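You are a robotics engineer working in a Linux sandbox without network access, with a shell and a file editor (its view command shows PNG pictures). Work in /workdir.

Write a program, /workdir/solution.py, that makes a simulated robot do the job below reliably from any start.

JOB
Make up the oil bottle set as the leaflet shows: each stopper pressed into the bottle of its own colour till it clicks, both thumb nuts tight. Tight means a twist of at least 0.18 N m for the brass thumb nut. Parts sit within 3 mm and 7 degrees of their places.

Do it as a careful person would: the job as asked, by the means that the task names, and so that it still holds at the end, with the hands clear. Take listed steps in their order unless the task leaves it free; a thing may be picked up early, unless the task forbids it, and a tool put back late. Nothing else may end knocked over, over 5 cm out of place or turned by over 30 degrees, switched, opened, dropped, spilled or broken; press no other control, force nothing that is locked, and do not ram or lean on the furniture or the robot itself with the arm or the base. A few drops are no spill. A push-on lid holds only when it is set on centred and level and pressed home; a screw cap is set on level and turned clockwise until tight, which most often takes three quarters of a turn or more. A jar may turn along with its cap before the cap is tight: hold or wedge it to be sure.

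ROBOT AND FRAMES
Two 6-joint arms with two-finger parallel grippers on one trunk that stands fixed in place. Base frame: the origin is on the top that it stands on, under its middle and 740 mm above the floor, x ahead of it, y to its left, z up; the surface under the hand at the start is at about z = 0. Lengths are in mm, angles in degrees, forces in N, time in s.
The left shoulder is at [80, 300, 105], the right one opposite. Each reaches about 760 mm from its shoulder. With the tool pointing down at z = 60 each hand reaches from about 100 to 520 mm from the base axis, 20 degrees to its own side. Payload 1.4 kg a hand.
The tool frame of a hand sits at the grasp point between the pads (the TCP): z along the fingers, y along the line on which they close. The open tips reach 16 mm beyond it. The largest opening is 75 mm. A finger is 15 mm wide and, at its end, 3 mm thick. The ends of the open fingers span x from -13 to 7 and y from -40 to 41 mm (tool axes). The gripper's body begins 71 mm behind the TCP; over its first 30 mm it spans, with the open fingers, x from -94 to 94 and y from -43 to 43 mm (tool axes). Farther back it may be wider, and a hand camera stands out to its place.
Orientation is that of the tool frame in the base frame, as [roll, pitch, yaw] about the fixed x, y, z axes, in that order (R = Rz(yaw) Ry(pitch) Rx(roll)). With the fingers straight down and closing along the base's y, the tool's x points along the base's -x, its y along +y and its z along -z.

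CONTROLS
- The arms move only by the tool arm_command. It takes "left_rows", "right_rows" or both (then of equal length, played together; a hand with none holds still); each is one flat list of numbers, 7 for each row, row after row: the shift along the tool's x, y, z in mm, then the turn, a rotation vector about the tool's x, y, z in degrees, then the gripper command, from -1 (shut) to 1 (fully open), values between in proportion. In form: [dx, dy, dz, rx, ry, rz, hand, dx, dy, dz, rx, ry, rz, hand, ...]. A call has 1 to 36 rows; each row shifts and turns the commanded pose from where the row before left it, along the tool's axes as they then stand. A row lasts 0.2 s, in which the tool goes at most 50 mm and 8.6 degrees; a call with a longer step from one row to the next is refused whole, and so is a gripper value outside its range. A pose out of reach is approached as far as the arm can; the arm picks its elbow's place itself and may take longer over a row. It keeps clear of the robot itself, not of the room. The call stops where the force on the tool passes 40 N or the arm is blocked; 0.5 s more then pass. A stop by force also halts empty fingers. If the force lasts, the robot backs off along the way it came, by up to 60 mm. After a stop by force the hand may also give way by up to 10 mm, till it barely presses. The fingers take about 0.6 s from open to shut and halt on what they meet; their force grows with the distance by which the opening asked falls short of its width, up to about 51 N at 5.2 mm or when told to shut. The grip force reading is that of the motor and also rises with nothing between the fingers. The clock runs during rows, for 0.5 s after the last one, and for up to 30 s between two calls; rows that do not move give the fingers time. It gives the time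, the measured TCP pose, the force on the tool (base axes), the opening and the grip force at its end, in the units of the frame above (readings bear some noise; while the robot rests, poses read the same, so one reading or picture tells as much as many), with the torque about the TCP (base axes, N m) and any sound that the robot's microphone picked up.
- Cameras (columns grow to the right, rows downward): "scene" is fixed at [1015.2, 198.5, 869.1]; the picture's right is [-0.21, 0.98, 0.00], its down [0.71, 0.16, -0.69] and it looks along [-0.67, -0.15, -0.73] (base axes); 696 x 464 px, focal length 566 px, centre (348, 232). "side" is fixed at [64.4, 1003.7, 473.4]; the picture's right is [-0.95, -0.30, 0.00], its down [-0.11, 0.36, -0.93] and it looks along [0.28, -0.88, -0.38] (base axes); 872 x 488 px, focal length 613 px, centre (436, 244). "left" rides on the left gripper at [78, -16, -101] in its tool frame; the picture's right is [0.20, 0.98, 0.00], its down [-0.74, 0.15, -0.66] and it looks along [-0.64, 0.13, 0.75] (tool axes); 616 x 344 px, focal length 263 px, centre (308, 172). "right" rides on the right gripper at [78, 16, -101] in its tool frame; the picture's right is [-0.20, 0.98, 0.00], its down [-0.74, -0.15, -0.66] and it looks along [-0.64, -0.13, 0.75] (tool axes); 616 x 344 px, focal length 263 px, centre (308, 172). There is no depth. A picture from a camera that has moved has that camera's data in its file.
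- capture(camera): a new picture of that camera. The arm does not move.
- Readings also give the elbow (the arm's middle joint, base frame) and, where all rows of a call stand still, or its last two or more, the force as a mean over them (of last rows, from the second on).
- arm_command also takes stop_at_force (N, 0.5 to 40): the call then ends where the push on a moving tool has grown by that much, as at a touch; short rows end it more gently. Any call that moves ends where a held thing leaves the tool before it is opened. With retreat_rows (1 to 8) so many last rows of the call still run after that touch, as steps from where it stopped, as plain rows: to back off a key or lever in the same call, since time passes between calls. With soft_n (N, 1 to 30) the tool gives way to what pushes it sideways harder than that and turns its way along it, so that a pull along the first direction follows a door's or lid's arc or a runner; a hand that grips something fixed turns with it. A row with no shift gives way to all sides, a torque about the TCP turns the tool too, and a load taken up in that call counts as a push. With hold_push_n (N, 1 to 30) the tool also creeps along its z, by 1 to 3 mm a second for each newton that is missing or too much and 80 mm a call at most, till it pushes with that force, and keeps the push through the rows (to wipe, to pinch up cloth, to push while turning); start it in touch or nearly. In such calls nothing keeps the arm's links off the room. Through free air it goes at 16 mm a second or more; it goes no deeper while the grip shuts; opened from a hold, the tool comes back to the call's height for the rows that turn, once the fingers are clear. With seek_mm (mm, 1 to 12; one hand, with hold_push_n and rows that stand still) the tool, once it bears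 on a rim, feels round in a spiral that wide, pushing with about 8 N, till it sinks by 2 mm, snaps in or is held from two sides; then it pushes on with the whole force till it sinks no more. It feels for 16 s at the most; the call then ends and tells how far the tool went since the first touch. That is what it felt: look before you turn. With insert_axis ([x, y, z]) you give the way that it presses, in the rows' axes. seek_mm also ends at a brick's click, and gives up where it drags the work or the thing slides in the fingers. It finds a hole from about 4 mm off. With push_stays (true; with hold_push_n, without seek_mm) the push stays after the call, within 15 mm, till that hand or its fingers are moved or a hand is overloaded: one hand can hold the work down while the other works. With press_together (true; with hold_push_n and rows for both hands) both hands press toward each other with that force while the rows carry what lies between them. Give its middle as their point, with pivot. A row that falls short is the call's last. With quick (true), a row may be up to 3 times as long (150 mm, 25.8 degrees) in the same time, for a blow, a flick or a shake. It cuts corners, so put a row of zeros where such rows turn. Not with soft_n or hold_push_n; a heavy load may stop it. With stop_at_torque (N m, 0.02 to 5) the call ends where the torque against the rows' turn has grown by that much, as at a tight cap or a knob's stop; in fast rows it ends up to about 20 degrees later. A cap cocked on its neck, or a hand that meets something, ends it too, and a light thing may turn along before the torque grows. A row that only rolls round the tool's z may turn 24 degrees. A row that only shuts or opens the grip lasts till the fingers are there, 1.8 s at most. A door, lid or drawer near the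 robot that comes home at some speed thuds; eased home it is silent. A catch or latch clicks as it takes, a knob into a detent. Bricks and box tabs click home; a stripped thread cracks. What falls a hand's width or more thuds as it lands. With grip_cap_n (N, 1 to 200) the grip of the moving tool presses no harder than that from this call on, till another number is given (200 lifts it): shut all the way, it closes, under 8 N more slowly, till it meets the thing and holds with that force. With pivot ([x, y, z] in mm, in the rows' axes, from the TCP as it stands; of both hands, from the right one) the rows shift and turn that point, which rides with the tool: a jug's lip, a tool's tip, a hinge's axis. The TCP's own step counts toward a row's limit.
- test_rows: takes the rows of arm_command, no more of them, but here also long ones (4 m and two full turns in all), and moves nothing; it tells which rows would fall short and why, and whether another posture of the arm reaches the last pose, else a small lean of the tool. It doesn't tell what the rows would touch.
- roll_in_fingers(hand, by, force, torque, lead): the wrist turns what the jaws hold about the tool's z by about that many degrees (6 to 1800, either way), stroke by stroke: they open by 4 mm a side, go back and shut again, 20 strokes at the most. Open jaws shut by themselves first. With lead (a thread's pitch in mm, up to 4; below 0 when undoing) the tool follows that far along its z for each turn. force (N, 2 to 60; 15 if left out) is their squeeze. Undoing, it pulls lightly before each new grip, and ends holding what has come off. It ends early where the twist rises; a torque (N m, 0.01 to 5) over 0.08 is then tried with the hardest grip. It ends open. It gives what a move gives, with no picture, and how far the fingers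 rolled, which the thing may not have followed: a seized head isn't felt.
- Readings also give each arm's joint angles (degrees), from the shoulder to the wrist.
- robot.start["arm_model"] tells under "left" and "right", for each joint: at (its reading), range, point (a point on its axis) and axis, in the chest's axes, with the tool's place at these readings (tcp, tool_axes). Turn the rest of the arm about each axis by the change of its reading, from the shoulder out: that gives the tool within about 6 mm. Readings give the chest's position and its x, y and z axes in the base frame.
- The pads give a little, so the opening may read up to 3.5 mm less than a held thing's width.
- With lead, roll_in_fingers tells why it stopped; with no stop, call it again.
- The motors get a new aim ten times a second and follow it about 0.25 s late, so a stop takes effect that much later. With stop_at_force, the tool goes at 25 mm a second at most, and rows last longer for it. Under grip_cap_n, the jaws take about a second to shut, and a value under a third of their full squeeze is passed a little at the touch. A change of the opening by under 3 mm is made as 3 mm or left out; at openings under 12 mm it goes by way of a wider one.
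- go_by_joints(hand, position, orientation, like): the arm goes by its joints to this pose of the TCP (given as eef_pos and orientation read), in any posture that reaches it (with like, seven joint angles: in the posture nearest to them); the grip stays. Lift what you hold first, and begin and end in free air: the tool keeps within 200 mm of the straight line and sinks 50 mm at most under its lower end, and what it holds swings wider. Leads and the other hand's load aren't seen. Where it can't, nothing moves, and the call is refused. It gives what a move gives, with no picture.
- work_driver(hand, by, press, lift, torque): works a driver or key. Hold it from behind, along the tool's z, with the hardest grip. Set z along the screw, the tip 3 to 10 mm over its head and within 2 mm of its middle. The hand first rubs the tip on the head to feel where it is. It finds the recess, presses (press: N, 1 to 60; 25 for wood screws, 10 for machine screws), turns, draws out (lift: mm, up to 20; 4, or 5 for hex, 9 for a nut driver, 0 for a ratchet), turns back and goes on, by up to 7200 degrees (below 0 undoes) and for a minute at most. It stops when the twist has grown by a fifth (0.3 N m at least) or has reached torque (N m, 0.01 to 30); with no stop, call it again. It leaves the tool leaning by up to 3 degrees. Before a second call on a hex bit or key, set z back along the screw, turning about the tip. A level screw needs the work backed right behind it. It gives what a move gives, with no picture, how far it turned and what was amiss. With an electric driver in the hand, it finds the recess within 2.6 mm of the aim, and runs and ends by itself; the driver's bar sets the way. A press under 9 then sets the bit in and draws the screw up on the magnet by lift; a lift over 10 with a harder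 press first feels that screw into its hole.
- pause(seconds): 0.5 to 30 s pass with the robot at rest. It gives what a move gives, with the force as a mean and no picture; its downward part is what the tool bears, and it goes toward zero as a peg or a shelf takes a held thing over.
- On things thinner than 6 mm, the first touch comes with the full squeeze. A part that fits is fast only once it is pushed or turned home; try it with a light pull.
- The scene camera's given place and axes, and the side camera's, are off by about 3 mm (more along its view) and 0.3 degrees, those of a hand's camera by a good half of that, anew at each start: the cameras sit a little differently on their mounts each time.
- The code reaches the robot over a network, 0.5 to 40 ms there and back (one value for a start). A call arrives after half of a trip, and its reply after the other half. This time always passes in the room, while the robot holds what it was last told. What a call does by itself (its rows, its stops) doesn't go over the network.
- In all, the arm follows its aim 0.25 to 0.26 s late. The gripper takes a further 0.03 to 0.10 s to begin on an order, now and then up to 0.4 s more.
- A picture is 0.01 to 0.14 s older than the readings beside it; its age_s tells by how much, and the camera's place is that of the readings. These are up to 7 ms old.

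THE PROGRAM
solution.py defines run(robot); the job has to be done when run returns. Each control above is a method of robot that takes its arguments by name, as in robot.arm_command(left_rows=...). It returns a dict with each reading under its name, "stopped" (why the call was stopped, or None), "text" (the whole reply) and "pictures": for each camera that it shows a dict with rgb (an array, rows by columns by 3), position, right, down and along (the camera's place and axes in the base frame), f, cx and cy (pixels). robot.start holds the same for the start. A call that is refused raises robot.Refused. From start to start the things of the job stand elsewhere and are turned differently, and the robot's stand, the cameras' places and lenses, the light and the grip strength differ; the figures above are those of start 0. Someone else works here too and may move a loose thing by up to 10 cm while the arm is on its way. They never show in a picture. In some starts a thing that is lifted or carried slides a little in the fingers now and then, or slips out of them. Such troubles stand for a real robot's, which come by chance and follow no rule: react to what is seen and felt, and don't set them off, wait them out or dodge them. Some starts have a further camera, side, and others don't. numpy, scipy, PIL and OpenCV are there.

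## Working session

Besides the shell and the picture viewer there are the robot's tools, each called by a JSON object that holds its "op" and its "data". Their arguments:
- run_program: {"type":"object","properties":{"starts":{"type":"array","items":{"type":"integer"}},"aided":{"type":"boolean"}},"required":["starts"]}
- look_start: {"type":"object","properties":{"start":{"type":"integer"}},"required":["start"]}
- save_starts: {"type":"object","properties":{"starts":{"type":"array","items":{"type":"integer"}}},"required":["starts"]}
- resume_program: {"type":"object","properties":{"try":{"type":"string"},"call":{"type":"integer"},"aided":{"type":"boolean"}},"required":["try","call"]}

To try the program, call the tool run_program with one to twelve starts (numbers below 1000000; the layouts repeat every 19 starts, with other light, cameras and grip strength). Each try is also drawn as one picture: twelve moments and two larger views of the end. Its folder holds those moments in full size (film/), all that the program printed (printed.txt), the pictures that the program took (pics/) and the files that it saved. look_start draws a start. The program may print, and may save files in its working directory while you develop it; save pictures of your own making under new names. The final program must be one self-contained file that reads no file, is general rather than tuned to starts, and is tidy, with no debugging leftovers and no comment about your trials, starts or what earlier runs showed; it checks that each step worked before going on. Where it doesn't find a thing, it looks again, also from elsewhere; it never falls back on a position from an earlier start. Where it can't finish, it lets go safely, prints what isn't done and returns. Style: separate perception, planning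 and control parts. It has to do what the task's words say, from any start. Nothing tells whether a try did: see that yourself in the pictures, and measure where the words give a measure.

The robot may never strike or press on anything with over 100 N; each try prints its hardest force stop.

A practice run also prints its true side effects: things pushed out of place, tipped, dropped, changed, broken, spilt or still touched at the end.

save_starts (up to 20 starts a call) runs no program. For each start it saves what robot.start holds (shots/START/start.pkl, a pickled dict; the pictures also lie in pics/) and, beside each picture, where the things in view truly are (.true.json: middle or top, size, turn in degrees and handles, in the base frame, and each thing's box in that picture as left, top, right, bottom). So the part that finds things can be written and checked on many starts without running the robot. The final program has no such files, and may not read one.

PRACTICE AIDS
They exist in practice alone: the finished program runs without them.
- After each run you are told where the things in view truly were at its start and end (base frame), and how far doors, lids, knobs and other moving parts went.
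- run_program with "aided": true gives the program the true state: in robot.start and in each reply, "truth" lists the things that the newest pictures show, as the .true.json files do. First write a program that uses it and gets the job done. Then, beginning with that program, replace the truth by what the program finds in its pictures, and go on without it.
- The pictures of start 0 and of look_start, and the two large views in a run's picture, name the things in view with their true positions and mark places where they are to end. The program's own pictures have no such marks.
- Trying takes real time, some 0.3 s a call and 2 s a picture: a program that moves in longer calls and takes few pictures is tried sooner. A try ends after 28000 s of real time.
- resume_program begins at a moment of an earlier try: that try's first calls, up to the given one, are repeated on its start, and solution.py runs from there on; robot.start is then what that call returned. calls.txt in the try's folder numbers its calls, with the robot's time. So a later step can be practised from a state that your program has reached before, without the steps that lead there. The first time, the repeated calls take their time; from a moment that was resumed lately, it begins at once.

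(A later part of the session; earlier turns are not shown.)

```bash
cd /workdir; cat -n src/g_quest.py | sed -n 331,510p; cat -n src/h_control.py
```

```text
   331	            best = cheapest([self.turn_round(thing, seat) for thing in things])
   332	        return best
   333	
   334	    def setting(self, arm, thing, seat, least=-3):
   335	        """The cost of seating a thing as it is held, and the best turn about its own z."""
   336	        turns = grasps_of(thing.name).turns
   337	        space = self.space(arm, arm.opening + 2 * NARROW, thing).around(thing.kind, seat.lowest())
   338	        tools = seat.lowest() @ turns @ inverse(thing.pose)
   339	        costs = stand_costs(space, tools, seat.lift - seat.early, least)
   340	        costs += jamming(arm, thing.kind, inverse(thing.pose), arm.where(), tools)
   341	        return costs.min(), turns[costs.argmin()]
   342	
   343	    def regrip(self, thing):
   344	        """The best move that takes hold of a thing where it is."""
   345	        moves = []
   346	        for arm in self.arms:
   347	            costs, holds, spares = self.picks(arm, thing)
   348	            costs += 6 * cramped(arm, self.layout[thing] @ holds)
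   349	            best = costs.argmin()
   350	            moves.append(Move(costs[best], arm, thing, holds[best],
   351	                              grasps_of(thing.name).widths[best], spares[best], None))
   352	        return cheapest(moves)
   353	
   354	    def swing(self, nut):
   355	        """The move that takes hold of a nut on its stud for the longest clockwise stroke,
   356	        and the angle of that stroke."""
   357	        angles, best = np.arange(72) * 5 * RAD, (NO_MOVE, 0)
   358	        for arm, tilt in itertools.product(self.arms, (-25, -30, -35, -40, -45)):
   359	            holds = turn(2, -angles) @ holding((0, 0, 11.5), tilt, 9)
   360	            space, tools = self.space(arm, 37, nut), self.layout[nut] @ holds
   361	            costs = stand_costs(space, moved(tools, -2 * UP), 6, 2)
   362	            for start in np.flatnonzero(np.isfinite(stand_costs(space, tools, 24))):
   363	                count = np.argmin(np.roll(np.isfinite(costs), -start))
   364	                cost = np.roll(costs, -start)[:count].sum() / max(count, 1) / 3 + 200 / (count + 0.1)
   365	                cost += wariness(nut, arm, tools[start])
   366	                if count > 3 and cost < best[0].cost:
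   367	                    best = Move(cost, arm, nut, holds[start], 25, 6, None), angles[count - 1]
   368	        return best
   369	
   370	    def resting_place(self, arm, thing, seat=None):
   371	        """A stage for a held thing, from where it can go on to its seat; or None."""
   372	        onward = self.onward(thing, [seat]) if seat else lambda stage: 0
   373	        others = [self.spots(thing, rest, count=3) for rest in thing.kind.rests]
   374	        for stages in [self.stages(thing, centre=(300, 60 * arm.side)), *others]:
   375	            costs = [self.setting(arm, thing, stage, 1)[0] for stage in stages]
   376	            costs = [cost + min(onward(stage), 50) if np.isfinite(cost) else cost
   377	                     for cost, stage in zip(costs, stages)]
   378	            if np.isfinite(min(costs, default=np.inf)):
   379	                return stages[np.argmin(costs)]
   380	        return None
   381	
   382	    def clearing(self, thing, stand):
   383	        """The best move that takes a thing out of the way of the caddy's new stand."""
   384	        planner = Planner(self.world, self.layout, [(KINDS["caddy"], stand.pose)])
   385	        side = np.sign(thing.middle()[1] - stand.pose[1, 3])
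   386	        return planner.relay(thing, planner.stages(thing, centre=(300, 170 * side)))
   387	
   388	    def outlook(self, seats, cleared=(), limit=np.inf):
   389	        """How awkward it will be to fill these seats, once some things have been cleared away."""
   390	        planner, total = self, 0.0
   391	        spare = [thing for thing in self.layout if self.world["caddy"] not in thing.carriers()]
   392	        for thing in cleared:
   393	            planner = planner.after(thing, OUT_OF_THE_WAY)
   394	        for seat in seats:
   395	            thing = next((thing for thing in spare if thing.name == seat.name), None)
   396	            if thing and total < limit:
   397	                spare.remove(thing)
   398	                grasps = grasps_of(seat.name)
   399	                picks = [grasps.costs if thing in cleared else planner.picks(arm, thing)[0]
   400	                         for arm in self.arms]
   401	                relayed = grasps.costs + np.min(picks) + DETOUR * (1 if is_loose(thing) else 4)
   402	                if "stopper" in seat.name:
   403	                    relayed[np.abs(grasps.tools[:, 2, 2]) > np.cos(40 * RAD)] = np.inf
   404	                total += min(90, *[(planner.settings(arm, thing, seat) + np.minimum(costs, relayed)).min()
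   405	                                   for arm, costs in zip(self.arms, picks)])
   406	                planner = planner.after(thing, seat.place(planner.layout))
   407	        return total
   408	
   409	    def in_the_way(self, pose, margin):
   410	        """The things that would be closer than a margin to the caddy at this pose."""
   411	        ground = carry(pose, np.mgrid[-94:95:23.5, -68:69:17, 6:7].reshape(3, -1).T)
   412	        return [thing for thing, place in self.layout.items() if thing.name != "caddy"
   413	                and thing.kind.distance(carry(inverse(place), ground)).min() < margin]
   414	
   415	    def caddy_stands(self, count):
   416	        """Poses for the caddy that promise to suit both arms, and what has to make way there."""
   417	        x, y, yaw = np.mgrid[210:421:20, -200:181:20, 0:180:10].reshape(3, -1)
   418	        costs = 0
   419	        for arm in self.arms:
   420	            askew = np.abs(wrapped(yaw - np.arctan2(y - 300 * arm.side, x - 60) / RAD, 180))
   421	            far = np.hypot(x - 60, y - 300 * arm.side)
   422	            costs += np.minimum((np.maximum(far - 340, 0) / 35) ** 2 + (np.minimum(far - 270, 0) / 25) ** 2
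   423	                                + ((askew - 45) / 14) ** 2, 16)
   424	        backs = inverse(frame(None, np.c_[x, y, 0 * x]) @ turn(2, yaw * RAD))
   425	        for thing, pose in self.layout.items():
   426	            if thing.name not in ("caddy", "leaflet") and not thing.carriers():
   427	                points = carry(backs, carry(pose, thing.kind.balls[:, :3]))[..., :2]
   428	                gap = np.linalg.norm(np.maximum(np.abs(points) - (94, 68), 0), axis=-1)
   429	                gap = (gap - thing.kind.balls[:, 3]).min(1)
   430	                costs += ramp(gap, 45, 15) * 4 if is_loose(thing) else ramp(gap, 60, 15) * 4 + 99 * (gap < 15)
   431	        for _ in range(count):
   432	            best = costs.argmin()
   433	            costs += 5 * ramp(np.hypot(np.hypot(x - x[best], y - y[best]),
   434	                                       3 * wrapped(yaw - yaw[best], 180)), 90, 0)
   435	            pose = inverse(backs[best])
   436	            yield pose, self.in_the_way(pose, 16)
   437	
   438	    def better_stand(self, seats):
   439	        """A seat on the table to which the caddy should be moved first; None if it stands well."""
   440	        caddy = self.world["caddy"]
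   441	        best, least = None, self.outlook(seats) - DETOUR
   442	        picks = {arm: self.picks(arm, caddy) for arm in self.arms}
   443	        for pose, blockers in self.caddy_stands(14):
   444	            cleared = Planner(self.world, {**self.layout, **dict.fromkeys(blockers, OUT_OF_THE_WAY)})
   445	            total = cleared.direct(caddy, Seat("caddy", None, pose), picks).cost + DETOUR * len(blockers)
   446	            if total < least and all(is_loose(thing) for thing in blockers):
   447	                if np.cos(yaw_of(pose) - yaw_of(self.layout[caddy])) < 0:
   448	                    pose = pose @ turn(2, np.pi)
   449	                total += self.after(caddy, pose).outlook(seats, blockers, least - total)
   450	                if total < least:
   451	                    best, least = Seat("caddy", None, pose), total
   452	        return best
   453	
   454	    def best_view(self, space, points, joints, costs, balls=np.zeros((0, 4))):
   455	        """Of joint angles with their costs, those from which the hand's camera sees the most of
   456	        some points, past the things and some balls; None if none has room."""
   457	        best = np.argsort(costs)[:600]
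   458	        best = best[space.clearance(joints[best]) > 32][:40]
   459	        camera = self.world.cameras[space.arm.name]
   460	        lens = camera.lens(space.opening)
   461	        others = [(kind, inverse(back)) for kind, back, _ in space.obstacles
   462	                  if np.median(kind.distance(carry(back, points))) > 2]
   463	        held = [(space.load[0], inverse(camera.pose) @ space.load[1])] if space.load else []
   464	        for k in best:
   465	            back = inverse(space.arm.tool_at(joints[k]) @ camera.pose)
   466	            shown, lens.balls = carry(back, points), np.c_[carry(back, balls[:, :3]), 0.85 * balls[:, 3]]
   467	            things = held + [(kind, back @ pose) for kind, pose in others]
   468	            costs[k] += 6 * (1 - np.mean(lens.shows(shown) & unhidden(shown, things)))
   469	        return joints[best[costs[best].argmin()]] if len(best) else None
   470	
   471	    def viewpoint(self, space, points, near, distance, lowest=0, shunned=np.zeros(3)):
   472	        """Joint angles not far from `near` at which the hand's camera sees these points well, and
   473	        not along a shunned line."""
   474	        random = np.random.default_rng(self.world.pictures_taken)
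   475	        joints = near + random.normal(size=(6000, 6)) / JOINT_WEIGHTS * random.uniform(0, 0.5, (6000, 1))
   476	        joints = joints[joint_room(joints) > 2 * RAD]
   477	        tools = space.arm.tool_at(joints)
   478	        eyes = tools @ self.world.cameras[space.arm.name].pose
   479	        seen = carry(inverse(eyes), points.mean(0))
   480	        costs = (2 * joint_distance(joints, near) + 9 * (tools[:, 2, 3] < lowest)
   481	                 + 4 * (unit(eyes[:, :3, 3] - points.mean(0)) @ shunned) ** 2
   482	                 + 2 * np.abs(np.log(np.linalg.norm(seen, axis=1) / distance))
   483	                 + 3 * np.linalg.norm((unit(seen) - unit((0, -0.1, 1))) * (0.6, 1, 1), axis=1))
   484	        if space.most_lean:
   485	            costs += 9 * (space.lean(joints) > space.most_lean - 3 * RAD)
   486	        return self.best_view(space, points, joints, costs)
   487	
   488	    def vantage(self, arm, points, postures):
   489	        """Joint angles at which an idle hand's camera sees, from another side, the points at which
   490	        the other hand works in these postures."""
   491	        random, count = np.random.default_rng(self.world.pictures_taken), 60000
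   492	        camera, other, target = self.world.cameras[arm.name], self.world.partner(arm), points.mean(0)
   493	        distance = random.uniform(170, 400, count)
   494	        seen = unit(random.uniform((-0.85, -0.45, 1), (0.85, 0.25, 1), (count, 3))) * distance[:, None]
   495	        axes = Rotation.random(count, random).as_matrix()
   496	        eyes = frame(axes, target - np.einsum("nij,nj->ni", axes, seen))
   497	        tools = eyes @ inverse(camera.pose)
   498	        keep = (tools[:, 2, 3] > 130) & (np.linalg.norm(tools[:, :3, 3] - target, axis=1) > 130)
   499	        keep[keep] = joint_room(joints_for(arm.side, tools[keep])) > 0
   500	        joints, sights = arm.joints_to(tools[keep]), unit(eyes[keep, :3, 3] - target)
   501	        rival = other.tool_at(postures[0]) @ self.world.cameras[other.name].pose
   502	        costs = (5 * np.log(distance[keep]) + 3 * (sights @ unit(rival[:3, 3] - target)) ** 2
   503	                 + 0.3 * np.nan_to_num(joint_distance(joints, parking(arm.side)))
   504	                 + 9 * (joint_room(joints) < 3 * RAD))
   505	        return self.best_view(self.space(arm, 75, postures=postures), points, joints, costs,
   506	                              self.world.robot_balls(other, postures[0]))
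     1	# ======================================================================
     2	# Control: driving the arms
     3	# ======================================================================
     4	STICKING = np.array([0.18, 0.3, 0.25, 0.3, 0.25, 0.22]) * RAD
     5	FADING = (2.2, -2.0, 1.7, -1.45, 1.2, -1.0, 0.8, -0.55, 0.3, 0)
     6	
     7	
     8	class Setback(Exception):
     9	    """A step went wrong in a way that a new attempt may mend."""
    10	
    11	
    12	class NoWay(Setback):
    13	    """An arm has no free way to where it was to go."""
    14	
    15	
    16	class Hand:
    17	    """Drives one arm through joint angles, given as its readings should show them.
    18	
    19	    The joints stick and trail their command, so fine moves shake them a little and lead them
    20	    by the lag that was last seen."""
    21	
    22	    def __init__(self, robot, world, arm):
    23	        self.robot, self.world, self.arm = robot, world, arm
    24	        self.aim, self.width, self.lag = arm.reading.copy(), 75.0, np.zeros(6)
    25	        self.weight, self.sounds = 0.0, []
    26	
    27	    def joints(self):
    28	        return joints_for(self.arm.side, self.arm.reading)
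    29	
    30	    def command(self):
    31	        return joints_for(self.arm.side, self.aim)
    32	
    33	    def send(self, joints, width=None, **options):
    34	        """Plays commanded joint angles, one set a row; tells whether all rows were played."""
    35	        if not np.isfinite(joints).all():
    36	            raise Setback("that is out of the %s arm's reach" % self.arm.name)
    37	        self.width = float(np.clip(self.width if width is None else width, 0, 75))
    38	        rows, aims = [], [self.aim]
    39	        for aim in tool_pose(self.arm.side, np.array(joints)):
    40	            size = np.linalg.norm(step_between(aims[-1], aim).reshape(2, 3), axis=1)
    41	            for left in range(int(max(size / (8.4 * RAD, 49))) + 1, 0, -1):
    42	                step = step_between(aims[-1], aim) / left
    43	                angles, way = (step[:3] / RAD).round(2), step[3:].round(1)
    44	                rows.append([*way, *angles, self.width / 37.5 - 1])
    45	                aims.append(nudged(aims[-1], np.r_[angles * RAD, way]))
    46	        for first in range(0, len(rows), 36):
    47	            flat = np.ravel(rows[first:first + 36]).tolist()
    48	            reply = self.robot.arm_command(**{self.arm.name + "_rows": flat}, **options)
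    49	            self.world.read(reply)
    50	            self.aim = aims[min(first + 36, len(rows))]
    51	            self.sounds += re.findall(r"\w+", str(reply.get("heard", "")))
    52	            say(*[line for line in reply["text"].split("\n") if "heard" in line or "stopped" in line or "out of reach" in line])
    53	            if reply["stopped"]:
    54	                self.anchor(reply)
    55	                raise Setback("the %s arm was %s" % (self.arm.name, reply["stopped"]))
    56	            if "out of reach" in reply["text"]:
    57	                self.anchor(reply)
    58	                return False
    59	        return True
    60	
    61	    def anchor(self, reply):
    62	        """Makes the command known again, after the robot has cut some rows short."""
    63	        name, self.aim = self.arm.name, self.arm.reading.copy()
    64	        with contextlib.suppress(self.robot.Refused):
    65	            self.world.read(self.robot.go_by_joints(
    66	                hand=name, position=list(reply[name + "_eef_pos"]),
    67	                orientation=list(reply[name + "_orientation"]),
    68	                like=list(reply[name + "_joint angles"])))
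    69	
    70	    def led(self, joints, push=0.0):
    71	        """The command that holds these angles against the load's weight and pushes down there."""
    72	        force = np.multiply.outer(push - self.weight, UP)
    73	        return joints + self.lag - giving_way(self.arm.side, joints, force)
    74	
    75	    def travel(self, path, pace=1.0):
    76	        """Goes briskly through waypoints, easing into each."""
    77	        rows, start = [], self.command()
    78	        for end in self.led(np.asarray(path)):
    79	            poses = tool_pose(self.arm.side, np.linspace(start, end, 12))
    80	            steps = np.linalg.norm(step_between(poses[:-1], poses[1:]).reshape(-1, 2, 3), axis=2)
    81	            count = int(17 / pace * (steps / (8 * RAD, 44)).max()) + 2
    82	            part = np.linspace(0, 1, count + 1)[1:, None]
    83	            rows += list(start + (end - start) * part ** 2 * (3 - 2 * part))
    84	            start = end
    85	        self.send(rows + rows[-1:])
    86	        if self.distance_to(path[-1]) > 25:
    87	            raise Setback("the %s arm was held up on its way" % self.arm.name)
    88	
    89	    def distance_to(self, joints):
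    90	        """How far the hand is from its pose at these joint angles, in mm, turning counted in."""
    91	        step = step_between(self.arm.reading, tool_pose(self.arm.side, np.nan_to_num(joints)))
    92	        return np.linalg.norm(step[3:]) + 100 * np.linalg.norm(step[:3])
    93	
    94	    def check_near(self, target):
    95	        """Fine moves aren't planned round obstacles, so they have to be short."""
    96	        if self.distance_to(target) > 75:
    97	            raise Setback("the %s hand is too far from its work" % self.arm.name)
    98	
    99	    def shaken(self, goal, strength):
   100	        """Rows that shake the joints round a goal, less and less."""
   101	        way = np.where(goal > self.command(), 1, -1)
   102	        return [goal + way * STICKING * size for size in FADING if abs(size) <= 2.2 * strength]
   103	
   104	    def settle(self, target, strength=1.0):
   105	        """Goes the short way to joint angles in free air and shakes the joints into place."""
   106	        self.check_near(target)
   107	        goal = self.led(target)
   108	        count = int(joint_distance(target, self.joints()) / (1.5 * RAD))
   109	        rows = list(np.linspace(self.command(), goal, count + 1)[1:])
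   110	        if self.send(rows + self.shaken(goal, strength)):
   111	            self.lag += 0.3 * np.clip(target - self.joints(), -0.4 * RAD, 0.4 * RAD)
   112	
   113	    def twist(self, target, push):
   114	        """Strains toward joint angles, and gives the clockwise twist that the hand then bears.
   115	        Shaking takes most of the joints' friction out of that reading."""
   116	        self.check_near(target)
   117	        goal = self.led(target, push)
   118	        self.send([goal] + self.shaken(goal, 0.55) + [goal] * 2)
   119	        return self.arm.torque[2]
   120	
   121	    def glide(self, targets, shake=1.3, push=0.0):
   122	        """Goes through joint angles, one set a row, keeping the joints from sticking."""
   123	        self.check_near(targets[0])
   124	        signs = (-1) ** (np.arange(len(targets))[:, None] + np.array([0, 0, 1, 0, 0, 1]))
   125	        goals = self.led(targets, push)
   126	        rows = list(goals + signs * STICKING * shake)
   127	        tail = [goals[-1] + signs[-1] * STICKING * shake * size for size in (-0.7, 0.4, 0)]
   128	        self.send(rows + tail)
   129	
   130	    def grip(self, width, force=200):
   131	        return self.send([self.command()] * (4 if width or force == 200 else 6), width, grip_cap_n=force)
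```

```bash
cd /workdir; cat -n src/j_job.py
```

```text
     1	# ======================================================================
     2	# Control: moving about, taking and setting down
     3	# ======================================================================
     4	PRESSES = (11, 15, 19, 23, 27, 31)
     5	
     6	
     7	class Worker:
     8	    """One arm with its hand and camera, and the simple things that it can do."""
     9	
    10	    def __init__(self, robot, world, arm, crew):
    11	        self.world, self.arm, self.crew = world, arm, crew
    12	        self.hand, self.low = Hand(robot, world, arm), False
    13	        self.origin, self.width, self.clumsy = None, None, False
    14	
    15	    def partner(self):
    16	        return self.crew[self.world.partner(self.arm)]
    17	
    18	    def load(self):
    19	        return next((thing for thing in self.world.known() if thing.parent is self.arm), None)
    20	
    21	    def go(self, goal, width=None):
    22	        """Goes to joint angles by a free way, after the other arm has parked."""
    23	        self.partner().park()
    24	        self.move(goal, width)
    25	
    26	    def park(self):
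    27	        if joint_distance(self.arm.joints, parking(self.arm.side)) > 3 * RAD:
    28	            self.move(parking(self.arm.side))
    29	
    30	    def move(self, goal, width=None):
    31	        """Goes to joint angles by a free way, and opens the fingers there."""
    32	        space = Planner(self.world).space(self.arm, self.arm.opening, self.load(), True,
    33	                                          [self.world.partner(self.arm).joints])
    34	        way = find_way(space, self.hand.joints(), goal) if joint_room(goal) > -0.5 * RAD else None
    35	        if way is None:
    36	            raise NoWay("no free way for the %s arm" % self.arm.name)
    37	        self.hand.travel(way, 0.7 if self.load() else 1.0)
    38	        if width and width != self.hand.width:
    39	            self.hand.grip(width)
    40	
    41	    def up(self, tool):
    42	        return UP if self.load() else way_up(tool)
    43	
    44	    def over(self, tool, least, most):
    45	        """The joint angles that hold the tool as high over a pose as is handy."""
    46	        joints = self.arm.joints_to(moved(tool, np.outer(np.linspace(most, least, 8), self.up(tool))))
    47	        return joints[np.argmax(np.minimum(joint_room(joints), 1.5 * RAD))]
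    48	
    49	    def line(self, tool, start, end, step):
    50	        """The joint angles, a row apart, on the way up through a tool pose."""
    51	        heights = np.linspace(start, end, int(abs(end - start) / step) + 2)[1:]
    52	        joints = self.arm.joints_to(moved(tool, np.outer(heights, self.up(tool))))
    53	        joints = joints[joint_room(joints) > -1.5 * RAD]
    54	        if not len(joints):
    55	            raise Setback("that is out of the %s arm's reach" % self.arm.name)
    56	        return within_range(joints, 0.3 * RAD)
    57	
    58	    def hover(self, tool, height):
    59	        self.hand.settle(self.line(tool, height + 1, height, 9)[-1])
    60	
    61	    def rise(self, least, most):
    62	        """Lifts the tool."""
    63	        tool, self.low = self.arm.where(), False
    64	        top = np.linalg.norm((self.arm.tool_at(self.over(tool, least, most)) - tool)[:3, 3])
    65	        self.hand.glide(self.line(tool, 0, np.nan_to_num(top, nan=least), 6), shake=0.8)
    66	
    67	    def sight(self, *things, nudges=(0, 3, 10), everywhere=False):
    68	        """Looks at things through the cameras that are near them, and through the others if one
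    69	        isn't seen.  Gives for each a fit, False if it is missing, or None without a good view."""
    70	        world, own = self.world, self.arm.name
    71	        names = [name for name in world.cameras if name != own and world.faces(name, things[-1])]
    72	        near = [own] + [name for name in names if everywhere or world.faces(name, things[-1], 420)]
    73	        far, extras = [name for name in names if name not in near], max(0, 3 - len(things))
    74	        fits = world.look(near, *things, extras=extras, nudges=nudges)
    75	        if far and not all(fits):
    76	            others = world.look(far, *things, extras=extras, nudges=nudges)
    77	            fits = [fit if fit or other is None else other for fit, other in zip(fits, others)]
    78	        return fits
    79	
    80	    def watch(self, points, postures):
    81	        """Takes the idle hand's camera to where it sees the other hand's work from the side."""
    82	        goal = Planner(self.world).vantage(self.arm, points, postures)
    83	        if goal is not None:
    84	            with contextlib.suppress(NoWay):
    85	                self.move(goal, 75)
    86	
    87	    def view(self, points, near, distance, **wishes):
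    88	        """Takes the hand's camera to where it sees these points; tells whether it could."""
    89	        held, planner = self.load(), Planner(self.world)
    90	        space = planner.space(self.arm, self.arm.opening if held else 75, held, True)
    91	        goal = planner.viewpoint(space, points, near, distance, **wishes)
    92	        if goal is not None:
    93	            self.go(goal, None if held else 75)
    94	        return goal is not None
    95	
    96	    def examine(self, thing, near):
    97	        """Has a close look at a thing from a little way off these joint angles."""
    98	        axis = thing.where()[:3, 2] * (1, 1, 0)
    99	        if not self.view(thing.points(), near, 170 + thing.kind.size / 2, shunned=axis):
   100	            return
   101	        world, family = self.world, [*thing.carriers(), thing]
   102	        if len(family) == 1 and thing.kind.size < 150:
   103	            if world.recheck(self.arm.name, thing) is not False:
   104	                return
   105	        elif self.sight(*family, nudges=(0, 3, 12, 45))[-1]:
   106	            return
   107	        elif len(family) > 1:
   108	            fit = world.look([self.arm.name], *family)[-1]
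   109	            world.judge(world.pictures[0], thing, fit)
   110	        raise Setback("the %s isn't where it was" % thing.name)
   111	
   112	    def reach(self, move):
   113	        """Brings the open fingers round a thing; gives the tool's pose in the thing's axes."""
   114	        try:
   115	            return self.approach(move)
   116	        except Setback:
   117	            move.thing.fumbles.append((self.arm, move.thing.where() @ move.hold))
   118	            raise
   119	
   120	    def approach(self, move):
   121	        arm, thing, hand = self.arm, move.thing, self.hand
   122	        lift, first = grasps_of(thing.name).lift, thing.where()
   123	
   124	        def tool():
   125	            spin = yaw_of(inverse(thing.where()) @ first) if thing.kind.turns == 4 else 0
   126	            return thing.where() @ turn(2, spin) @ move.hold
   127	
   128	        hand.grip(move.width + 2 * move.spare)
   129	        self.go(self.over(tool(), lift, lift + 20))
   130	        for attempt in range(4):
   131	            if not self.sight(*thing.carriers()[-1:], thing)[-1]:
   132	                if thing.parent is None and is_loose(thing):
   133	                    self.world.recheck(arm.name, thing)
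   134	                raise Setback("the %s isn't where it was" % thing.name)
   135	            aside = np.cross((tool() - arm.where())[:3, 3], self.up(tool()))
   136	            if attempt and np.linalg.norm(aside) < 1.5:
   137	                break
   138	            self.hover(tool(), lift - 4)
   139	        self.low, self.width = True, move.width
   140	        hand.glide(self.line(tool(), lift - 4, 0, 4), shake=1.0)
   141	        self.world.look([arm.name], thing, extras=1)
   142	        if np.linalg.norm((tool() - arm.where())[:3, 3]) > 1.5:
   143	            hand.settle(self.line(tool(), 1, 0, 9)[-1], strength=0.7)
   144	        if np.linalg.norm((tool() - arm.where())[:3, 3] / (4, 4, 7.5)) > 1:
   145	            raise Setback("the %s hand doesn't get to the %s" % (arm.name, thing.name))
   146	        return inverse(thing.where()) @ tool()
   147	
   148	    def take(self, move):
   149	        """Picks a thing up."""
   150	        thing, lift = move.thing, grasps_of(move.thing.name).lift
   151	        hold = self.reach(move)
   152	        self.origin, self.clumsy = (thing.parent, thing.pose, thing.freedom), False
   153	        self.world.note_grasp(self.arm, thing, hold)
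   154	        self.hand.grip(0)
   155	        say("gripped", thing.name, "opening", self.arm.opening)
   156	        self.hand.weight = thing.kind.weight
   157	        self.rise(lift, lift + 15)
   158	        self.check_hold(thing)
   159	
   160	    def holds(self):
   161	        return -4.5 < self.arm.opening - self.width < 5
   162	
   163	    def check_hold(self, thing, *others, everywhere=False):
   164	        """Measures a held thing in the fingers, and other things beside it."""
   165	        if not self.holds():
   166	            raise Setback("the %s isn't in the fingers" % thing.name)
   167	        seen = self.sight(*others, thing, nudges=(0, 2, 7), everywhere=everywhere)
   168	        if others and not any(seen[:-1]):
   169	            raise Setback("the %s isn't where it was" % others[-1].name)
   170	
   171	    def open_up(self):
   172	        self.hand.weight = 0.0
   173	        self.hand.glide(self.hand.joints()[None], shake=0.7)
   174	        self.hand.grip(self.width + 2 * NARROW + 1)
   175	
   176	    def let_go(self, seat):
   177	        """Opens the fingers and notes the thing as lying in its seat."""
   178	        self.open_up()
   179	        self.world.note_release(seat.holder, seat, seat.spin)
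   180	
   181	    def withdraw(self):
   182	        """Makes ready for a new attempt: notes what has left the fingers and lifts the hand."""
   183	        thing = self.load()
   184	        if thing and not self.holds():
   185	            self.hand.weight = 0.0
   186	            thing.fumbles.append((self.arm, self.arm.where()))
   187	            parent, pose, freedom = self.origin
   188	            if parent and np.linalg.norm((parent.where() @ pose - thing.where())[:2, 3]) < 15:
   189	                thing.put(parent, pose, 9 * freedom, freedom)
   190	            else:
   191	                self.world.lose(thing)
   192	        if self.low:
   193	            if not self.load():
   194	                self.open_up()
   195	            self.rise(30, 65)
   196	
   197	    def press(self):
   198	        """Presses down what the fingers hold, harder stroke by stroke; tells whether it clicked."""
   199	        stroke = np.array([0.25, 0.5, 0.75, 0.92, 1, 1, 1, 0.7, 0.35, 0])
   200	        joints = np.tile(self.hand.joints(), (len(stroke), 1))
   201	        for force in PRESSES:
   202	            self.hand.sounds = []
   203	            self.hand.glide(joints, shake=0.5, push=force * stroke)
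   204	            say("  pressed", force, self.hand.sounds, self.arm.reading[:3, 3], self.arm.force)
   205	            if {"snap", "click"} & set(self.hand.sounds):
   206	                return True
   207	        return False
   208	
   209	
   210	class Screwing:
   211	    """Turns a nut clockwise on its stud, the hand swinging round it stroke by stroke."""
   212	
   213	    TIGHT, PUSH = 0.18, 8.0
   214	
   215	    def __init__(self, worker, seat, move, span):
   216	        self.worker, self.arm, self.hand = worker, worker.arm, worker.hand
   217	        self.seat, self.move, self.span, self.nut = seat, move, span, move.thing
   218	
   219	    def joints(self, start, end):
   220	        angles = np.linspace(start, end, int(abs(end - start) / (7.5 * RAD)) + 2)[1:]
   221	        return within_range(self.arm.joints_to(self.nut.where() @ turn(2, -angles) @ self.move.hold))
   222	
   223	    def grip(self, force):
   224	        self.hand.grip(0, force)
   225	        if not self.worker.holds():
   226	            raise Setback("the nut isn't in the fingers")
   227	
   228	    def run_down(self, angle):
   229	        """One stroke with a light grip, which slips once the nut is down."""
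   230	        self.grip(12)
   231	        self.hand.glide(self.joints(0, angle), shake=0.4, push=1.5)
   232	        self.swing_back(angle)
   233	
   234	    def tighten(self):
   235	        """One stroke with a hard grip, in short steps, bearing down so that the caddy stays put.
   236	        Gives the angle turned, or None once the nut has borne well over the twist that makes it
   237	        tight: briefly a lot more, or somewhat more for long."""
   238	        self.grip(200)
   239	        angle, strained, twists = 0.0, 0.0, [0.0] * 4
   240	        while angle < self.span - 3 * RAD:
   241	            step = (3 if twists[-1] < 0.7 * self.TIGHT else 1.5) * RAD
   242	            angle += step
   243	            twists.append(self.hand.twist(self.joints(angle, angle)[0], self.PUSH))
   244	            say("   twist %.1f T %.2f" % (angle / RAD, twists[-1]), self.arm.force, probe(self))
   245	            borne = np.mean(twists[-4:]) / self.TIGHT
   246	            strained += step * (borne > 1.35)
   247	            if borne > 1.8 or min(twists[-2:]) > 2.3 * self.TIGHT or strained > 30 * RAD:
   248	                return None
   249	        return angle
   250	
   251	    def swing_back(self, angle):
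   252	        world, nut, move = self.worker.world, self.nut, self.move
   253	        self.hand.glide(self.joints(angle, angle), shake=0.4)
   254	        self.hand.grip(move.width + 2 * move.spare)
   255	        self.seat.turned += angle / (2 * np.pi)
   256	        world.note_turn(nut, self.seat, angle)
   257	        self.hand.glide(self.joints(angle, 0), shake=0.8)
   258	        if not self.worker.sight(world["caddy"], world["handle"], nut, nudges=(0, 3))[-1]:
   259	            raise Setback("the nut isn't where it was")
   260	        say("  stroke %.1f" % self.seat.turned, nut.pose[:3, 3], world["handle"].pose[:3, 3])
   261	        if np.linalg.norm((nut.where() @ move.hold - self.arm.where())[:3, 3]) > 1.5:
   262	            self.hand.settle(self.joints(0, 0)[0], strength=0.7)
   263	
   264	    def carry_out(self):
   265	        """Tells whether the nut came tight."""
   266	        self.worker.reach(self.move)
   267	        while (left := THREAD_LENGTH / THREAD_PITCH - self.seat.turned) > 0.06:
   268	            self.run_down(min(self.span, 2 * np.pi * left))
   269	        for _ in range(int(4 * np.pi / self.span) + 1):
   270	            angle = self.tighten()
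   271	            if angle is None:
   272	                return True
   273	            self.swing_back(angle)
   274	        return False
   275	
   276	
   277	class Insertion:
   278	    """Brings a held thing down into its seat, by eye and by feel."""
   279	
   280	    PECKS = 14
   281	
   282	    def __init__(self, worker, thing, seat, spin):
   283	        self.worker, self.world, self.arm, self.hand = worker, worker.world, worker.arm, worker.hand
   284	        self.thing, self.seat, self.spin, self.aside = thing, seat, spin, np.eye(4)
   285	        self.supports = [*seat.support.carriers(), seat.support, *seat.beside] if seat.support else []
   286	        self.planned = self.tool()
   287	
   288	    def goal(self):
   289	        return self.seat.place() @ self.aside @ self.spin
   290	
   291	    def tool(self):
   292	        return self.goal() @ inverse(self.thing.pose)
   293	
   294	    def above(self):
   295	        return self.worker.over(self.tool(), self.seat.lift, self.seat.lift + 18)
   296	
   297	    def offsets(self):
   298	        """How far points all over the thing lie from where they are to go."""
   299	        points = self.thing.points()
   300	        return points - carry(self.goal() @ inverse(self.thing.where()), points)
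   301	
   302	    def height(self):
   303	        return self.offsets()[:, 2].mean()
   304	
   305	    def miss(self):
   306	        return np.linalg.norm(self.offsets()[:, :2], axis=1).max()
   307	
   308	    def look(self, everywhere=False):
   309	        self.worker.check_hold(self.thing, *self.supports, everywhere=everywhere)
   310	        say("   miss", step_between(self.goal(), self.thing.where()) * DEG, "F", self.arm.force)
   311	        if self.seat.support and np.linalg.norm(step_between(self.planned, self.tool())[:3]) > 9 * RAD:
   312	            raise Setback("the %s has turned in the fingers" % self.thing.name)
   313	
   314	    def call_witness(self):
   315	        """Has the other hand's camera watch, as one camera tells little about depth."""
   316	        gate = self.seat.gates[0]
   317	        postures = self.arm.joints_to(moved(self.tool(), np.outer((gate + 4, 0, gate + 50), UP)))
   318	        if not np.isfinite(postures[0]).all():
   319	            return
   320	        postures = postures[np.isfinite(postures).all(1)]
   321	        if self.seat.is_pressed():
   322	            postures = np.vstack([postures, self.hand.led(postures[:2], PRESSES[-1])])
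   323	        points = self.thing.points() - self.offsets()
   324	        points = np.vstack([points + (gate + 4) * UP, points[::2] + (gate - 10) * UP])
   325	        self.worker.partner().watch(points, postures)
   326	
   327	    def lower(self, end, step):
   328	        self.hand.glide(self.worker.line(self.tool(), self.height(), end, step))
   329	
   330	    def align(self, height):
   331	        for _ in range(3):
   332	            self.worker.hover(self.tool(), height)
   333	            self.look()
   334	            if self.miss() < self.seat.play + 0.5:
   335	                break
   336	
   337	    def pattern(self, number):
   338	        """How far aside to aim in this try: not at all at first, then along a widening spiral."""
   339	        radius = (self.seat.play + 0.4) * np.sqrt(max(number - 1, 0))
   340	        twist = np.sin(4.1 * number) * radius / self.thing.kind.size * (self.thing.kind.turns < 24)
   341	        return shift(radius * np.cos(2.4 * number), radius * np.sin(2.4 * number)) @ turn(2, twist)
   342	
   343	    def pass_gate(self, gate):
   344	        """Gets the thing past one rim.  Where it bears on it, it is lifted and aimed anew."""
   345	        over = gate + 4
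   346	        for number in range(self.PECKS):
   347	            if not over - 1.5 < self.height() < over + 5:
   348	                self.lower(over, 5)
   349	            self.aside = self.pattern(number)
   350	            if number or gate == self.seat.gates[0]:
   351	                self.align(over)
   352	            self.lower(max(gate - 9, -2), 1.3)
   353	            self.world.note_touch(self.arm)
   354	            if self.height() < gate - 4:
   355	                self.look()
   356	            say("  gate", gate, number, "height %.1f" % self.height())
   357	            if self.height() < gate - 4:
   358	                self.aside = np.eye(4)
   359	                return self.world.note_inside(self.thing, self.seat)
   360	            over = np.clip(self.height(), gate, gate + 6) + 4
   361	            self.world.note_bump(self.thing, self.seat)
   362	        self.worker.clumsy = True
   363	        raise Setback("the %s doesn't go in" % self.thing.name)
   364	
   365	    def carry_out(self):
   366	        self.worker.go(self.above())
   367	        self.seat.assign(self.thing, self.spin)
   368	        if self.seat.gates:
   369	            self.call_witness()
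   370	        self.look(everywhere=bool(self.supports))
   371	        self.worker.low = True
   372	        for gate in self.seat.gates:
   373	            self.pass_gate(gate)
   374	        rests = self.seat.support and not self.seat.early
   375	        self.lower(self.seat.early - (4.5 if rests else 2), 3.5)
   376	        self.world.note_touch(self.arm)
   377	        self.look()
   378	        height = self.height() - self.seat.early
   379	        say("  down %.1f" % height)
   380	        if height > 7 or rests and (height < -3 or self.miss() > 5):
   381	            self.worker.clumsy = True
   382	            raise Setback("the %s doesn't come to rest in its place" % self.thing.name)
```

```bash
cd /workdir; cat -n src/k_flow.py; cat dev/pj.py; cat dev/ed.py
```

```text
     1	# ======================================================================
     2	# Control: the job as a whole
     3	# ======================================================================
     4	class Job:
     5	    """Fills the seats in the leaflet's order and mends what goes wrong on the way."""
     6	
     7	    def __init__(self, robot):
     8	        self.world = World(robot)
     9	        self.crew = {}
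    10	        self.crew.update({arm: Worker(robot, self.world, arm, self.crew)
    11	                          for arm in self.world.arms.values()})
    12	        self.seats, self.label_votes = seats_of(self.world), 0.0
    13	
    14	    def unfold(self):
    15	        """Lifts both hands clear of the table, whatever stands on it."""
    16	        for arm, worker in self.crew.items():
    17	            joints = worker.hand.joints() - (0, 25 * RAD, 0, 0, 0, 0)
    18	            worker.hand.travel([joints, parking(arm.side)])
    19	
    20	    def inspect(self, name):
    21	        picture = self.world.inspect(name, self.seats)
    22	        if self.world["caddy"].found and abs(self.label_votes) < 1.9:
    23	            self.label_votes += self.world.label_votes(picture)
    24	
    25	    def look_round(self):
    26	        """Inspects the table through the fixed cameras and those of the empty hands."""
    27	        for name in self.world.cameras:
    28	            if name not in SIDES:
    29	                self.inspect(name)
    30	        for arm, worker in self.crew.items():
    31	            with contextlib.suppress(NoWay):
    32	                if not self.carrier():
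    33	                    worker.go(lookout(arm.side), 75)
    34	                    self.inspect(arm.name)
    35	
    36	    def look_at(self, points, distance):
    37	        """Inspects some points from well above, through the nearer hand's camera."""
    38	        place = points.mean(0)
    39	        workers = self.carrier()[:1] if self.carrier() else self.crew.values()
    40	        for worker in sorted(workers, key=lambda worker: -worker.arm.side * place[1]):
    41	            with contextlib.suppress(NoWay):
    42	                if worker.view(points, facing(worker.arm.side, place), distance, lowest=200):
    43	                    return self.inspect(worker.arm.name)
    44	
    45	    def verify(self):
    46	        """Has a closer look at the things that were seen only from afar."""
    47	        for thing in self.world.known() * 2:
    48	            if thing.found and not thing.sure and thing.checks < 2 and thing.name != "leaflet":
    49	                say("verify", thing.name, thing.middle())
    50	                thing.checks += 1
    51	                self.look_at(thing.points(), 300)
    52	
    53	    def search(self, wanted, views):
    54	        """Looks where the table is least known, until none of the wanted things is missing."""
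    55	        self.verify()
    56	        for _ in range(views):
    57	            if not wanted():
    58	                break
    59	            say("search", [thing.name for thing in self.world.things if not thing.found])
    60	            points = self.world.unseen_place()
    61	            self.look_at(points, 330)
    62	            self.world.coverage += 0.1 * (cdist(GROUND, points).min(1) < 50)
    63	            self.verify()
    64	
    65	    def survey(self):
    66	        """Finds all things, and tells the caddy's front from its back."""
    67	        world, caddy = self.world, self.world["caddy"]
    68	        self.look_round()
    69	        self.search(lambda: any(not thing.found for thing in world.things), 12)
    70	        for side in (-1, 1) * 2:
    71	            if caddy.found and abs(self.label_votes) < 1.9:
    72	                self.look_at(carry(caddy.where(), corners((-40, 75 * side, 20), (40, 90 * side, 30))), 280)
    73	        if abs(self.label_votes) < 0.5:
    74	            raise Setback("the caddy's label hasn't been seen")
    75	        if self.label_votes < 0:
    76	            world.belief.recast(caddy, turn(2, np.pi))
    77	        self.label_votes = np.inf
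    78	
    79	    def spares(self, name):
    80	        """The known things of a name that haven't been seated."""
    81	        seated = [seat.holder for seat in self.seats if seat.is_filled()]
    82	        return [thing for thing in self.world.known() if thing.name == name and thing not in seated]
    83	
    84	    def fetch(self, plan):
    85	        """Plans a move, has a close look at its thing, plans anew and picks the thing up."""
    86	        move, examined = plan(), []
    87	        while np.isfinite(move.cost):
    88	            worker, thing = self.crew[move.arm], move.thing
    89	            if (worker, thing) in examined:
    90	                say("==", thing.name, worker.arm.name, "%.1f" % move.cost, "to", move.seat.support and move.seat.support.name, move.seat.pose[:3, 3], "hold", step_between(np.eye(4), move.hold @ inverse(POINTING_DOWN)) * DEG)
    91	                worker.take(move)
    92	                return worker, thing, move.seat
    93	            lift, seen = grasps_of(thing.name).lift, thing.where()
    94	            worker.examine(thing, worker.over(seen @ move.hold, lift, lift + 20))
    95	            examined.append((worker, thing))
    96	            change = np.abs(step_between(seen, thing.where()))
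    97	            if move.seat.support or (change > [0.1] * 3 + [8] * 3).any():
    98	                move = plan()
    99	        for thing in self.world.known():
   100	            if is_loose(thing) and not thing.sure:
   101	                self.world.refute(thing)
   102	        raise Setback("no way found to take the next part to its place")
   103	
   104	    def deliver(self, worker, thing, seat):
   105	        """Sets a held thing into a seat; on the table instead if it can't be reached as it is held."""
   106	        cost, spin = Planner(self.world).setting(worker.arm, thing, seat)
   107	        if seat.support and np.isfinite(cost):
   108	            worker.examine(seat.support, Insertion(worker, thing, seat, spin).above())
   109	            cost, spin = Planner(self.world).setting(worker.arm, thing, seat)
   110	        if not np.isfinite(cost):
   111	            return self.put_aside(worker, thing, seat if seat.support else None)
   112	        Insertion(worker, thing, seat, spin).carry_out()
   113	        lift = grasps_of(thing.name).lift
   114	        try:
   115	            seat.fast = seat.is_pressed() and worker.press()
   116	        finally:
   117	            worker.let_go(seat)
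   118	        worker.rise(lift, lift + 20)
   119	        if seat.support is None:
   120	            self.world.recheck(worker.arm.name, thing, 0)
   121	        elif worker.sight(*thing.carriers(), thing, nudges=(0, 3))[-1] is False:
   122	            say("released unseen", thing.name)
   123	            self.confirm(worker, thing)
   124	
   125	    def confirm(self, worker, thing):
   126	        """Looks from other sides for a thing that didn't show in its seat."""
   127	        for _ in range(3):
   128	            with contextlib.suppress(Setback):
   129	                return worker.examine(thing, worker.hand.joints())
   130	            if not thing.found:
   131	                raise Setback("the %s isn't in its place" % thing.name)
   132	
   133	    def put_aside(self, worker, thing, seat=None):
   134	        """Sets a held thing on the table: a part where it suits, the caddy where it stood."""
   135	        planner, stood = Planner(self.world), Seat(thing.name, None, worker.origin[1])
   136	        if thing.name == "caddy" and np.isfinite(planner.setting(worker.arm, thing, stood)[0]):
   137	            thing.fumbles.append((worker.arm, stood.pose @ inverse(thing.pose)))
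   138	            return self.deliver(worker, thing, stood)
   139	        spot = planner.resting_place(worker.arm, thing, seat)
   140	        if spot is None:
   141	            raise Setback("no place found to put down the %s" % thing.name)
   142	        self.deliver(worker, thing, spot)
   143	
   144	    def carrier(self):
   145	        return next(((worker, worker.load()) for worker in self.crew.values() if worker.load()), None)
   146	
   147	    def place_caddy(self):
   148	        """Moves the caddy to where both arms can work on it, if need be."""
   149	        caddy, left = self.world["caddy"], [seat for seat in self.seats if not seat.is_filled()]
   150	        if self.carrier():
   151	            self.put_aside(*self.carrier())
   152	        stand = Planner(self.world).better_stand(left)
   153	        if stand is None:
   154	            return
   155	        say("stand", stand.pose[:3, 3], yaw_of(stand.pose) / RAD)
   156	        for thing in Planner(self.world).in_the_way(stand.pose, 16):
   157	            self.deliver(*self.fetch(lambda: Planner(self.world).clearing(thing, stand)))
   158	        self.deliver(*self.fetch(lambda: Planner(self.world).direct(caddy, stand)))
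   159	
   160	    def fill(self, seat):
   161	        """Brings a thing into a seat, by way of the table if need be."""
   162	        for _ in range(5):
   163	            for distance in (200, 260):
   164	                if seat.is_in_doubt() and seat.support in self.world.known():
   165	                    self.look_at(carry(seat.place(), seat.holder.kind.bounds), distance)
   166	            self.search(lambda: not self.world["caddy"].found
   167	                        or not (seat.is_filled() or self.spares(seat.name)), 10)
   168	            if seat.is_filled():
   169	                return
   170	            if not self.world["caddy"].found or not self.spares(seat.name):
   171	                raise Setback("the caddy or the %s can't be found" % seat.name)
   172	            if not self.carrier():
   173	                self.deliver(*self.fetch(
   174	                    lambda: Planner(self.world).next_move(self.spares(seat.name), seat)))
   175	                continue
   176	            worker, thing = self.carrier()
   177	            if thing.name != seat.name:
   178	                self.put_aside(worker, thing)
   179	            elif worker.clumsy and is_loose(thing):
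   180	                self.put_aside(worker, thing, seat)
   181	            else:
   182	                self.deliver(worker, thing, seat)
   183	        if not seat.is_filled():
   184	            raise Setback("the %s isn't in its place yet" % seat.name)
   185	
   186	    def fasten(self, seat):
   187	        """Screws a seated nut tight, or presses a seated stopper home."""
   188	        thing, planner = seat.holder, Planner(self.world)
   189	        move, span = planner.swing(thing) if seat.name == "nut" else (planner.regrip(thing), 0)
   190	        if not np.isfinite(move.cost):
   191	            raise Setback("no way found to get at the %s" % thing.name)
   192	        say("== fasten", thing.name, move.arm.name, "%.1f" % move.cost, span / RAD)
   193	        worker = self.crew[move.arm]
   194	        worker.examine(thing, worker.over(thing.where() @ move.hold, 24, 44))
   195	        if span:
   196	            seat.fast = Screwing(worker, seat, move, span).carry_out()
   197	        else:
   198	            worker.reach(move)
   199	            worker.hand.grip(0)
   200	            seat.fast = worker.holds() and worker.press()
   201	        worker.withdraw()
   202	        if not seat.fast:
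   203	            thing.fumbles.append((move.arm, thing.where() @ move.hold))
   204	            raise Setback("the %s isn't fast" % thing.name)
   205	
   206	    def complete(self, seat):
   207	        self.fill(seat)
   208	        if not seat.is_done():
   209	            self.fasten(seat)
   210	
   211	    def review(self):
   212	        """Parks the hands and looks over the finished set once more."""
   213	        world, caddy = self.world, self.world["caddy"]
   214	        self.look_at(caddy.points(), 300)
   215	        self.clear_away()
   216	        self.look_round()
   217	        if not caddy.found:
   218	            raise Setback("the caddy isn't where it was")
   219	
   220	    def clear_away(self):
   221	        """Lifts the hands off their work and parks those that are empty."""
   222	        for worker in self.crew.values():
   223	            worker.withdraw()
   224	        for name in self.world.cameras:
   225	            if name not in SIDES and self.world["caddy"].found:
   226	                self.world.look([name], self.world["caddy"], nudges=(0, 3, 12, 45))
   227	        for worker in self.crew.values():
   228	            if not worker.load():
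   229	                worker.park()
   230	
   231	    def attempt(self, step, *arguments):
   232	        """Does a step, again after a setback; tells whether it worked."""
   233	        for tries in range(7):
   234	            try:
   235	                if tries:
   236	                    self.clear_away()
   237	                    self.look_round()
   238	                step(*arguments)
   239	                return True
   240	            except (Setback, self.world.robot.Refused) as setback:
   241	                print("Setback:", setback)
   242	                say("SETBACK", setback)
   243	        return False
   244	
   245	    def open_seats(self):
   246	        return [seat for seat in self.seats if not seat.is_done()]
   247	
   248	    def perform(self):
   249	        self.unfold()
   250	        if not self.attempt(self.survey):
   251	            return
   252	        self.attempt(self.place_caddy)
   253	        for _ in range(2 * len(self.seats)):
   254	            if not self.open_seats() or not self.attempt(self.complete, self.open_seats()[0]):
   255	                break
   256	        self.attempt(self.review)
   257	
   258	    def leave(self):
   259	        """Puts down what a hand still holds, and parks the hands."""
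   260	        if self.carrier():
   261	            self.put_aside(*self.carrier())
   262	        self.clear_away()
   263	
   264	
   265	def run(robot):
   266	    job = Job(robot)
   267	    job.perform()
   268	    job.attempt(job.leave)
   269	    for seat in job.open_seats():
   270	        print("Not done: the %s %s." % (seat.name, "isn't fast" if seat.is_filled() else "isn't in place"))
   271	    if not job.open_seats():
   272	        print("The set is made up.")
from dbg import *
exec(open('/workdir/dev/cfg.py').read())
exec(open('/workdir/dev/exp.py').read())
_complete=Job.complete
def complete(job,seat):
    i=job.seats.index(seat)
    if S.get('last')!=i: save_state(job,str(i));S['last']=i
    _complete(job,seat)
Job.complete=complete
_survey=Job.survey
def survey(job):
    S['w']=job.world;S['job']=job;_survey(job);save_state(job,'s');S['logging']=True
    if not MOVE: job.place_caddy=lambda:None
Job.survey=survey
if STEPS is not None: Job.open_seats=lambda job:[job.seats[i] for i in STEPS if not job.seats[i].is_done()]
def run(robot):
    robot=wrap(robot);lib.run(robot)
    for c in robot.start['pictures']: robot.capture(camera=c)
    say('END')

depth=[0];EV=open('events2.pk','wb') if os.path.exists('/workdir/solution.py') and '/runs/' in os.getcwd() else None
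ix=lambda t:None if t is None else S['w'].things.index(t)
def st(s): return S['job'].seats.index(s) if s in S['job'].seats else ('spot',s.name,s.pose)
def hook(name,make):
    f=getattr(World,name)
    def g(s,*a,**kw):
        if not depth[0] and S.get('logging') and EV: pickle.dump(make(s,*a,**kw),EV);EV.flush()
        depth[0]+=1
        try: return f(s,*a,**kw)
        finally: depth[0]-=1
    setattr(World,name,g)
hook('read',lambda s,r:('read',S['r'].n))
hook('look',lambda s,n,*f,**kw:('look',S['r'].n+1,n,[ix(t) for t in f],kw))
hook('inspect',lambda s,n,*a:('inspect',S['r'].n+1,n))
hook('recheck',lambda s,n,t,*a:('recheck2',S['r'].n+1,n,ix(t),a))
hook('judge',lambda s,p,t,f:('judge',ix(t)))
hook('lose',lambda s,t:('lose',ix(t)))
hook('note_grasp',lambda s,a,t,h:('grasp',a.name,ix(t),h))
hook('note_release',lambda s,t,seat,spin:('release',ix(t),st(seat),spin))
hook('note_inside',lambda s,t,seat:('inside',ix(t),st(seat)))
hook('note_bump',lambda s,t,seat:('bump',ix(t),st(seat)))
hook('note_touch',lambda s,a:('touch',a.name))
hook('note_turn',lambda s,t,seat,a:('turn',ix(t),st(seat),a))
def sub(f,a,b,n=1):
    f='/workdir/src/'+f.replace('.py','')+'.py' if '/' not in f else f
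    s=open(f).read();assert s.count(a)>=1,(f,a);open(f,'w').write(s.replace(a,b) if n==0 else s.replace(a,b,n))
def between(f,a,b,new):
    """replace from a (inclusive) up to b (exclusive; None = end)"""
    f='/workdir/src/'+f.replace('.py','')+'.py' if '/' not in f else f
    s=open(f).read();i=s.index(a);j=len(s) if b is None else s.index(b,i+len(a));open(f,'w').write(s[:i]+new+s[j:])
```

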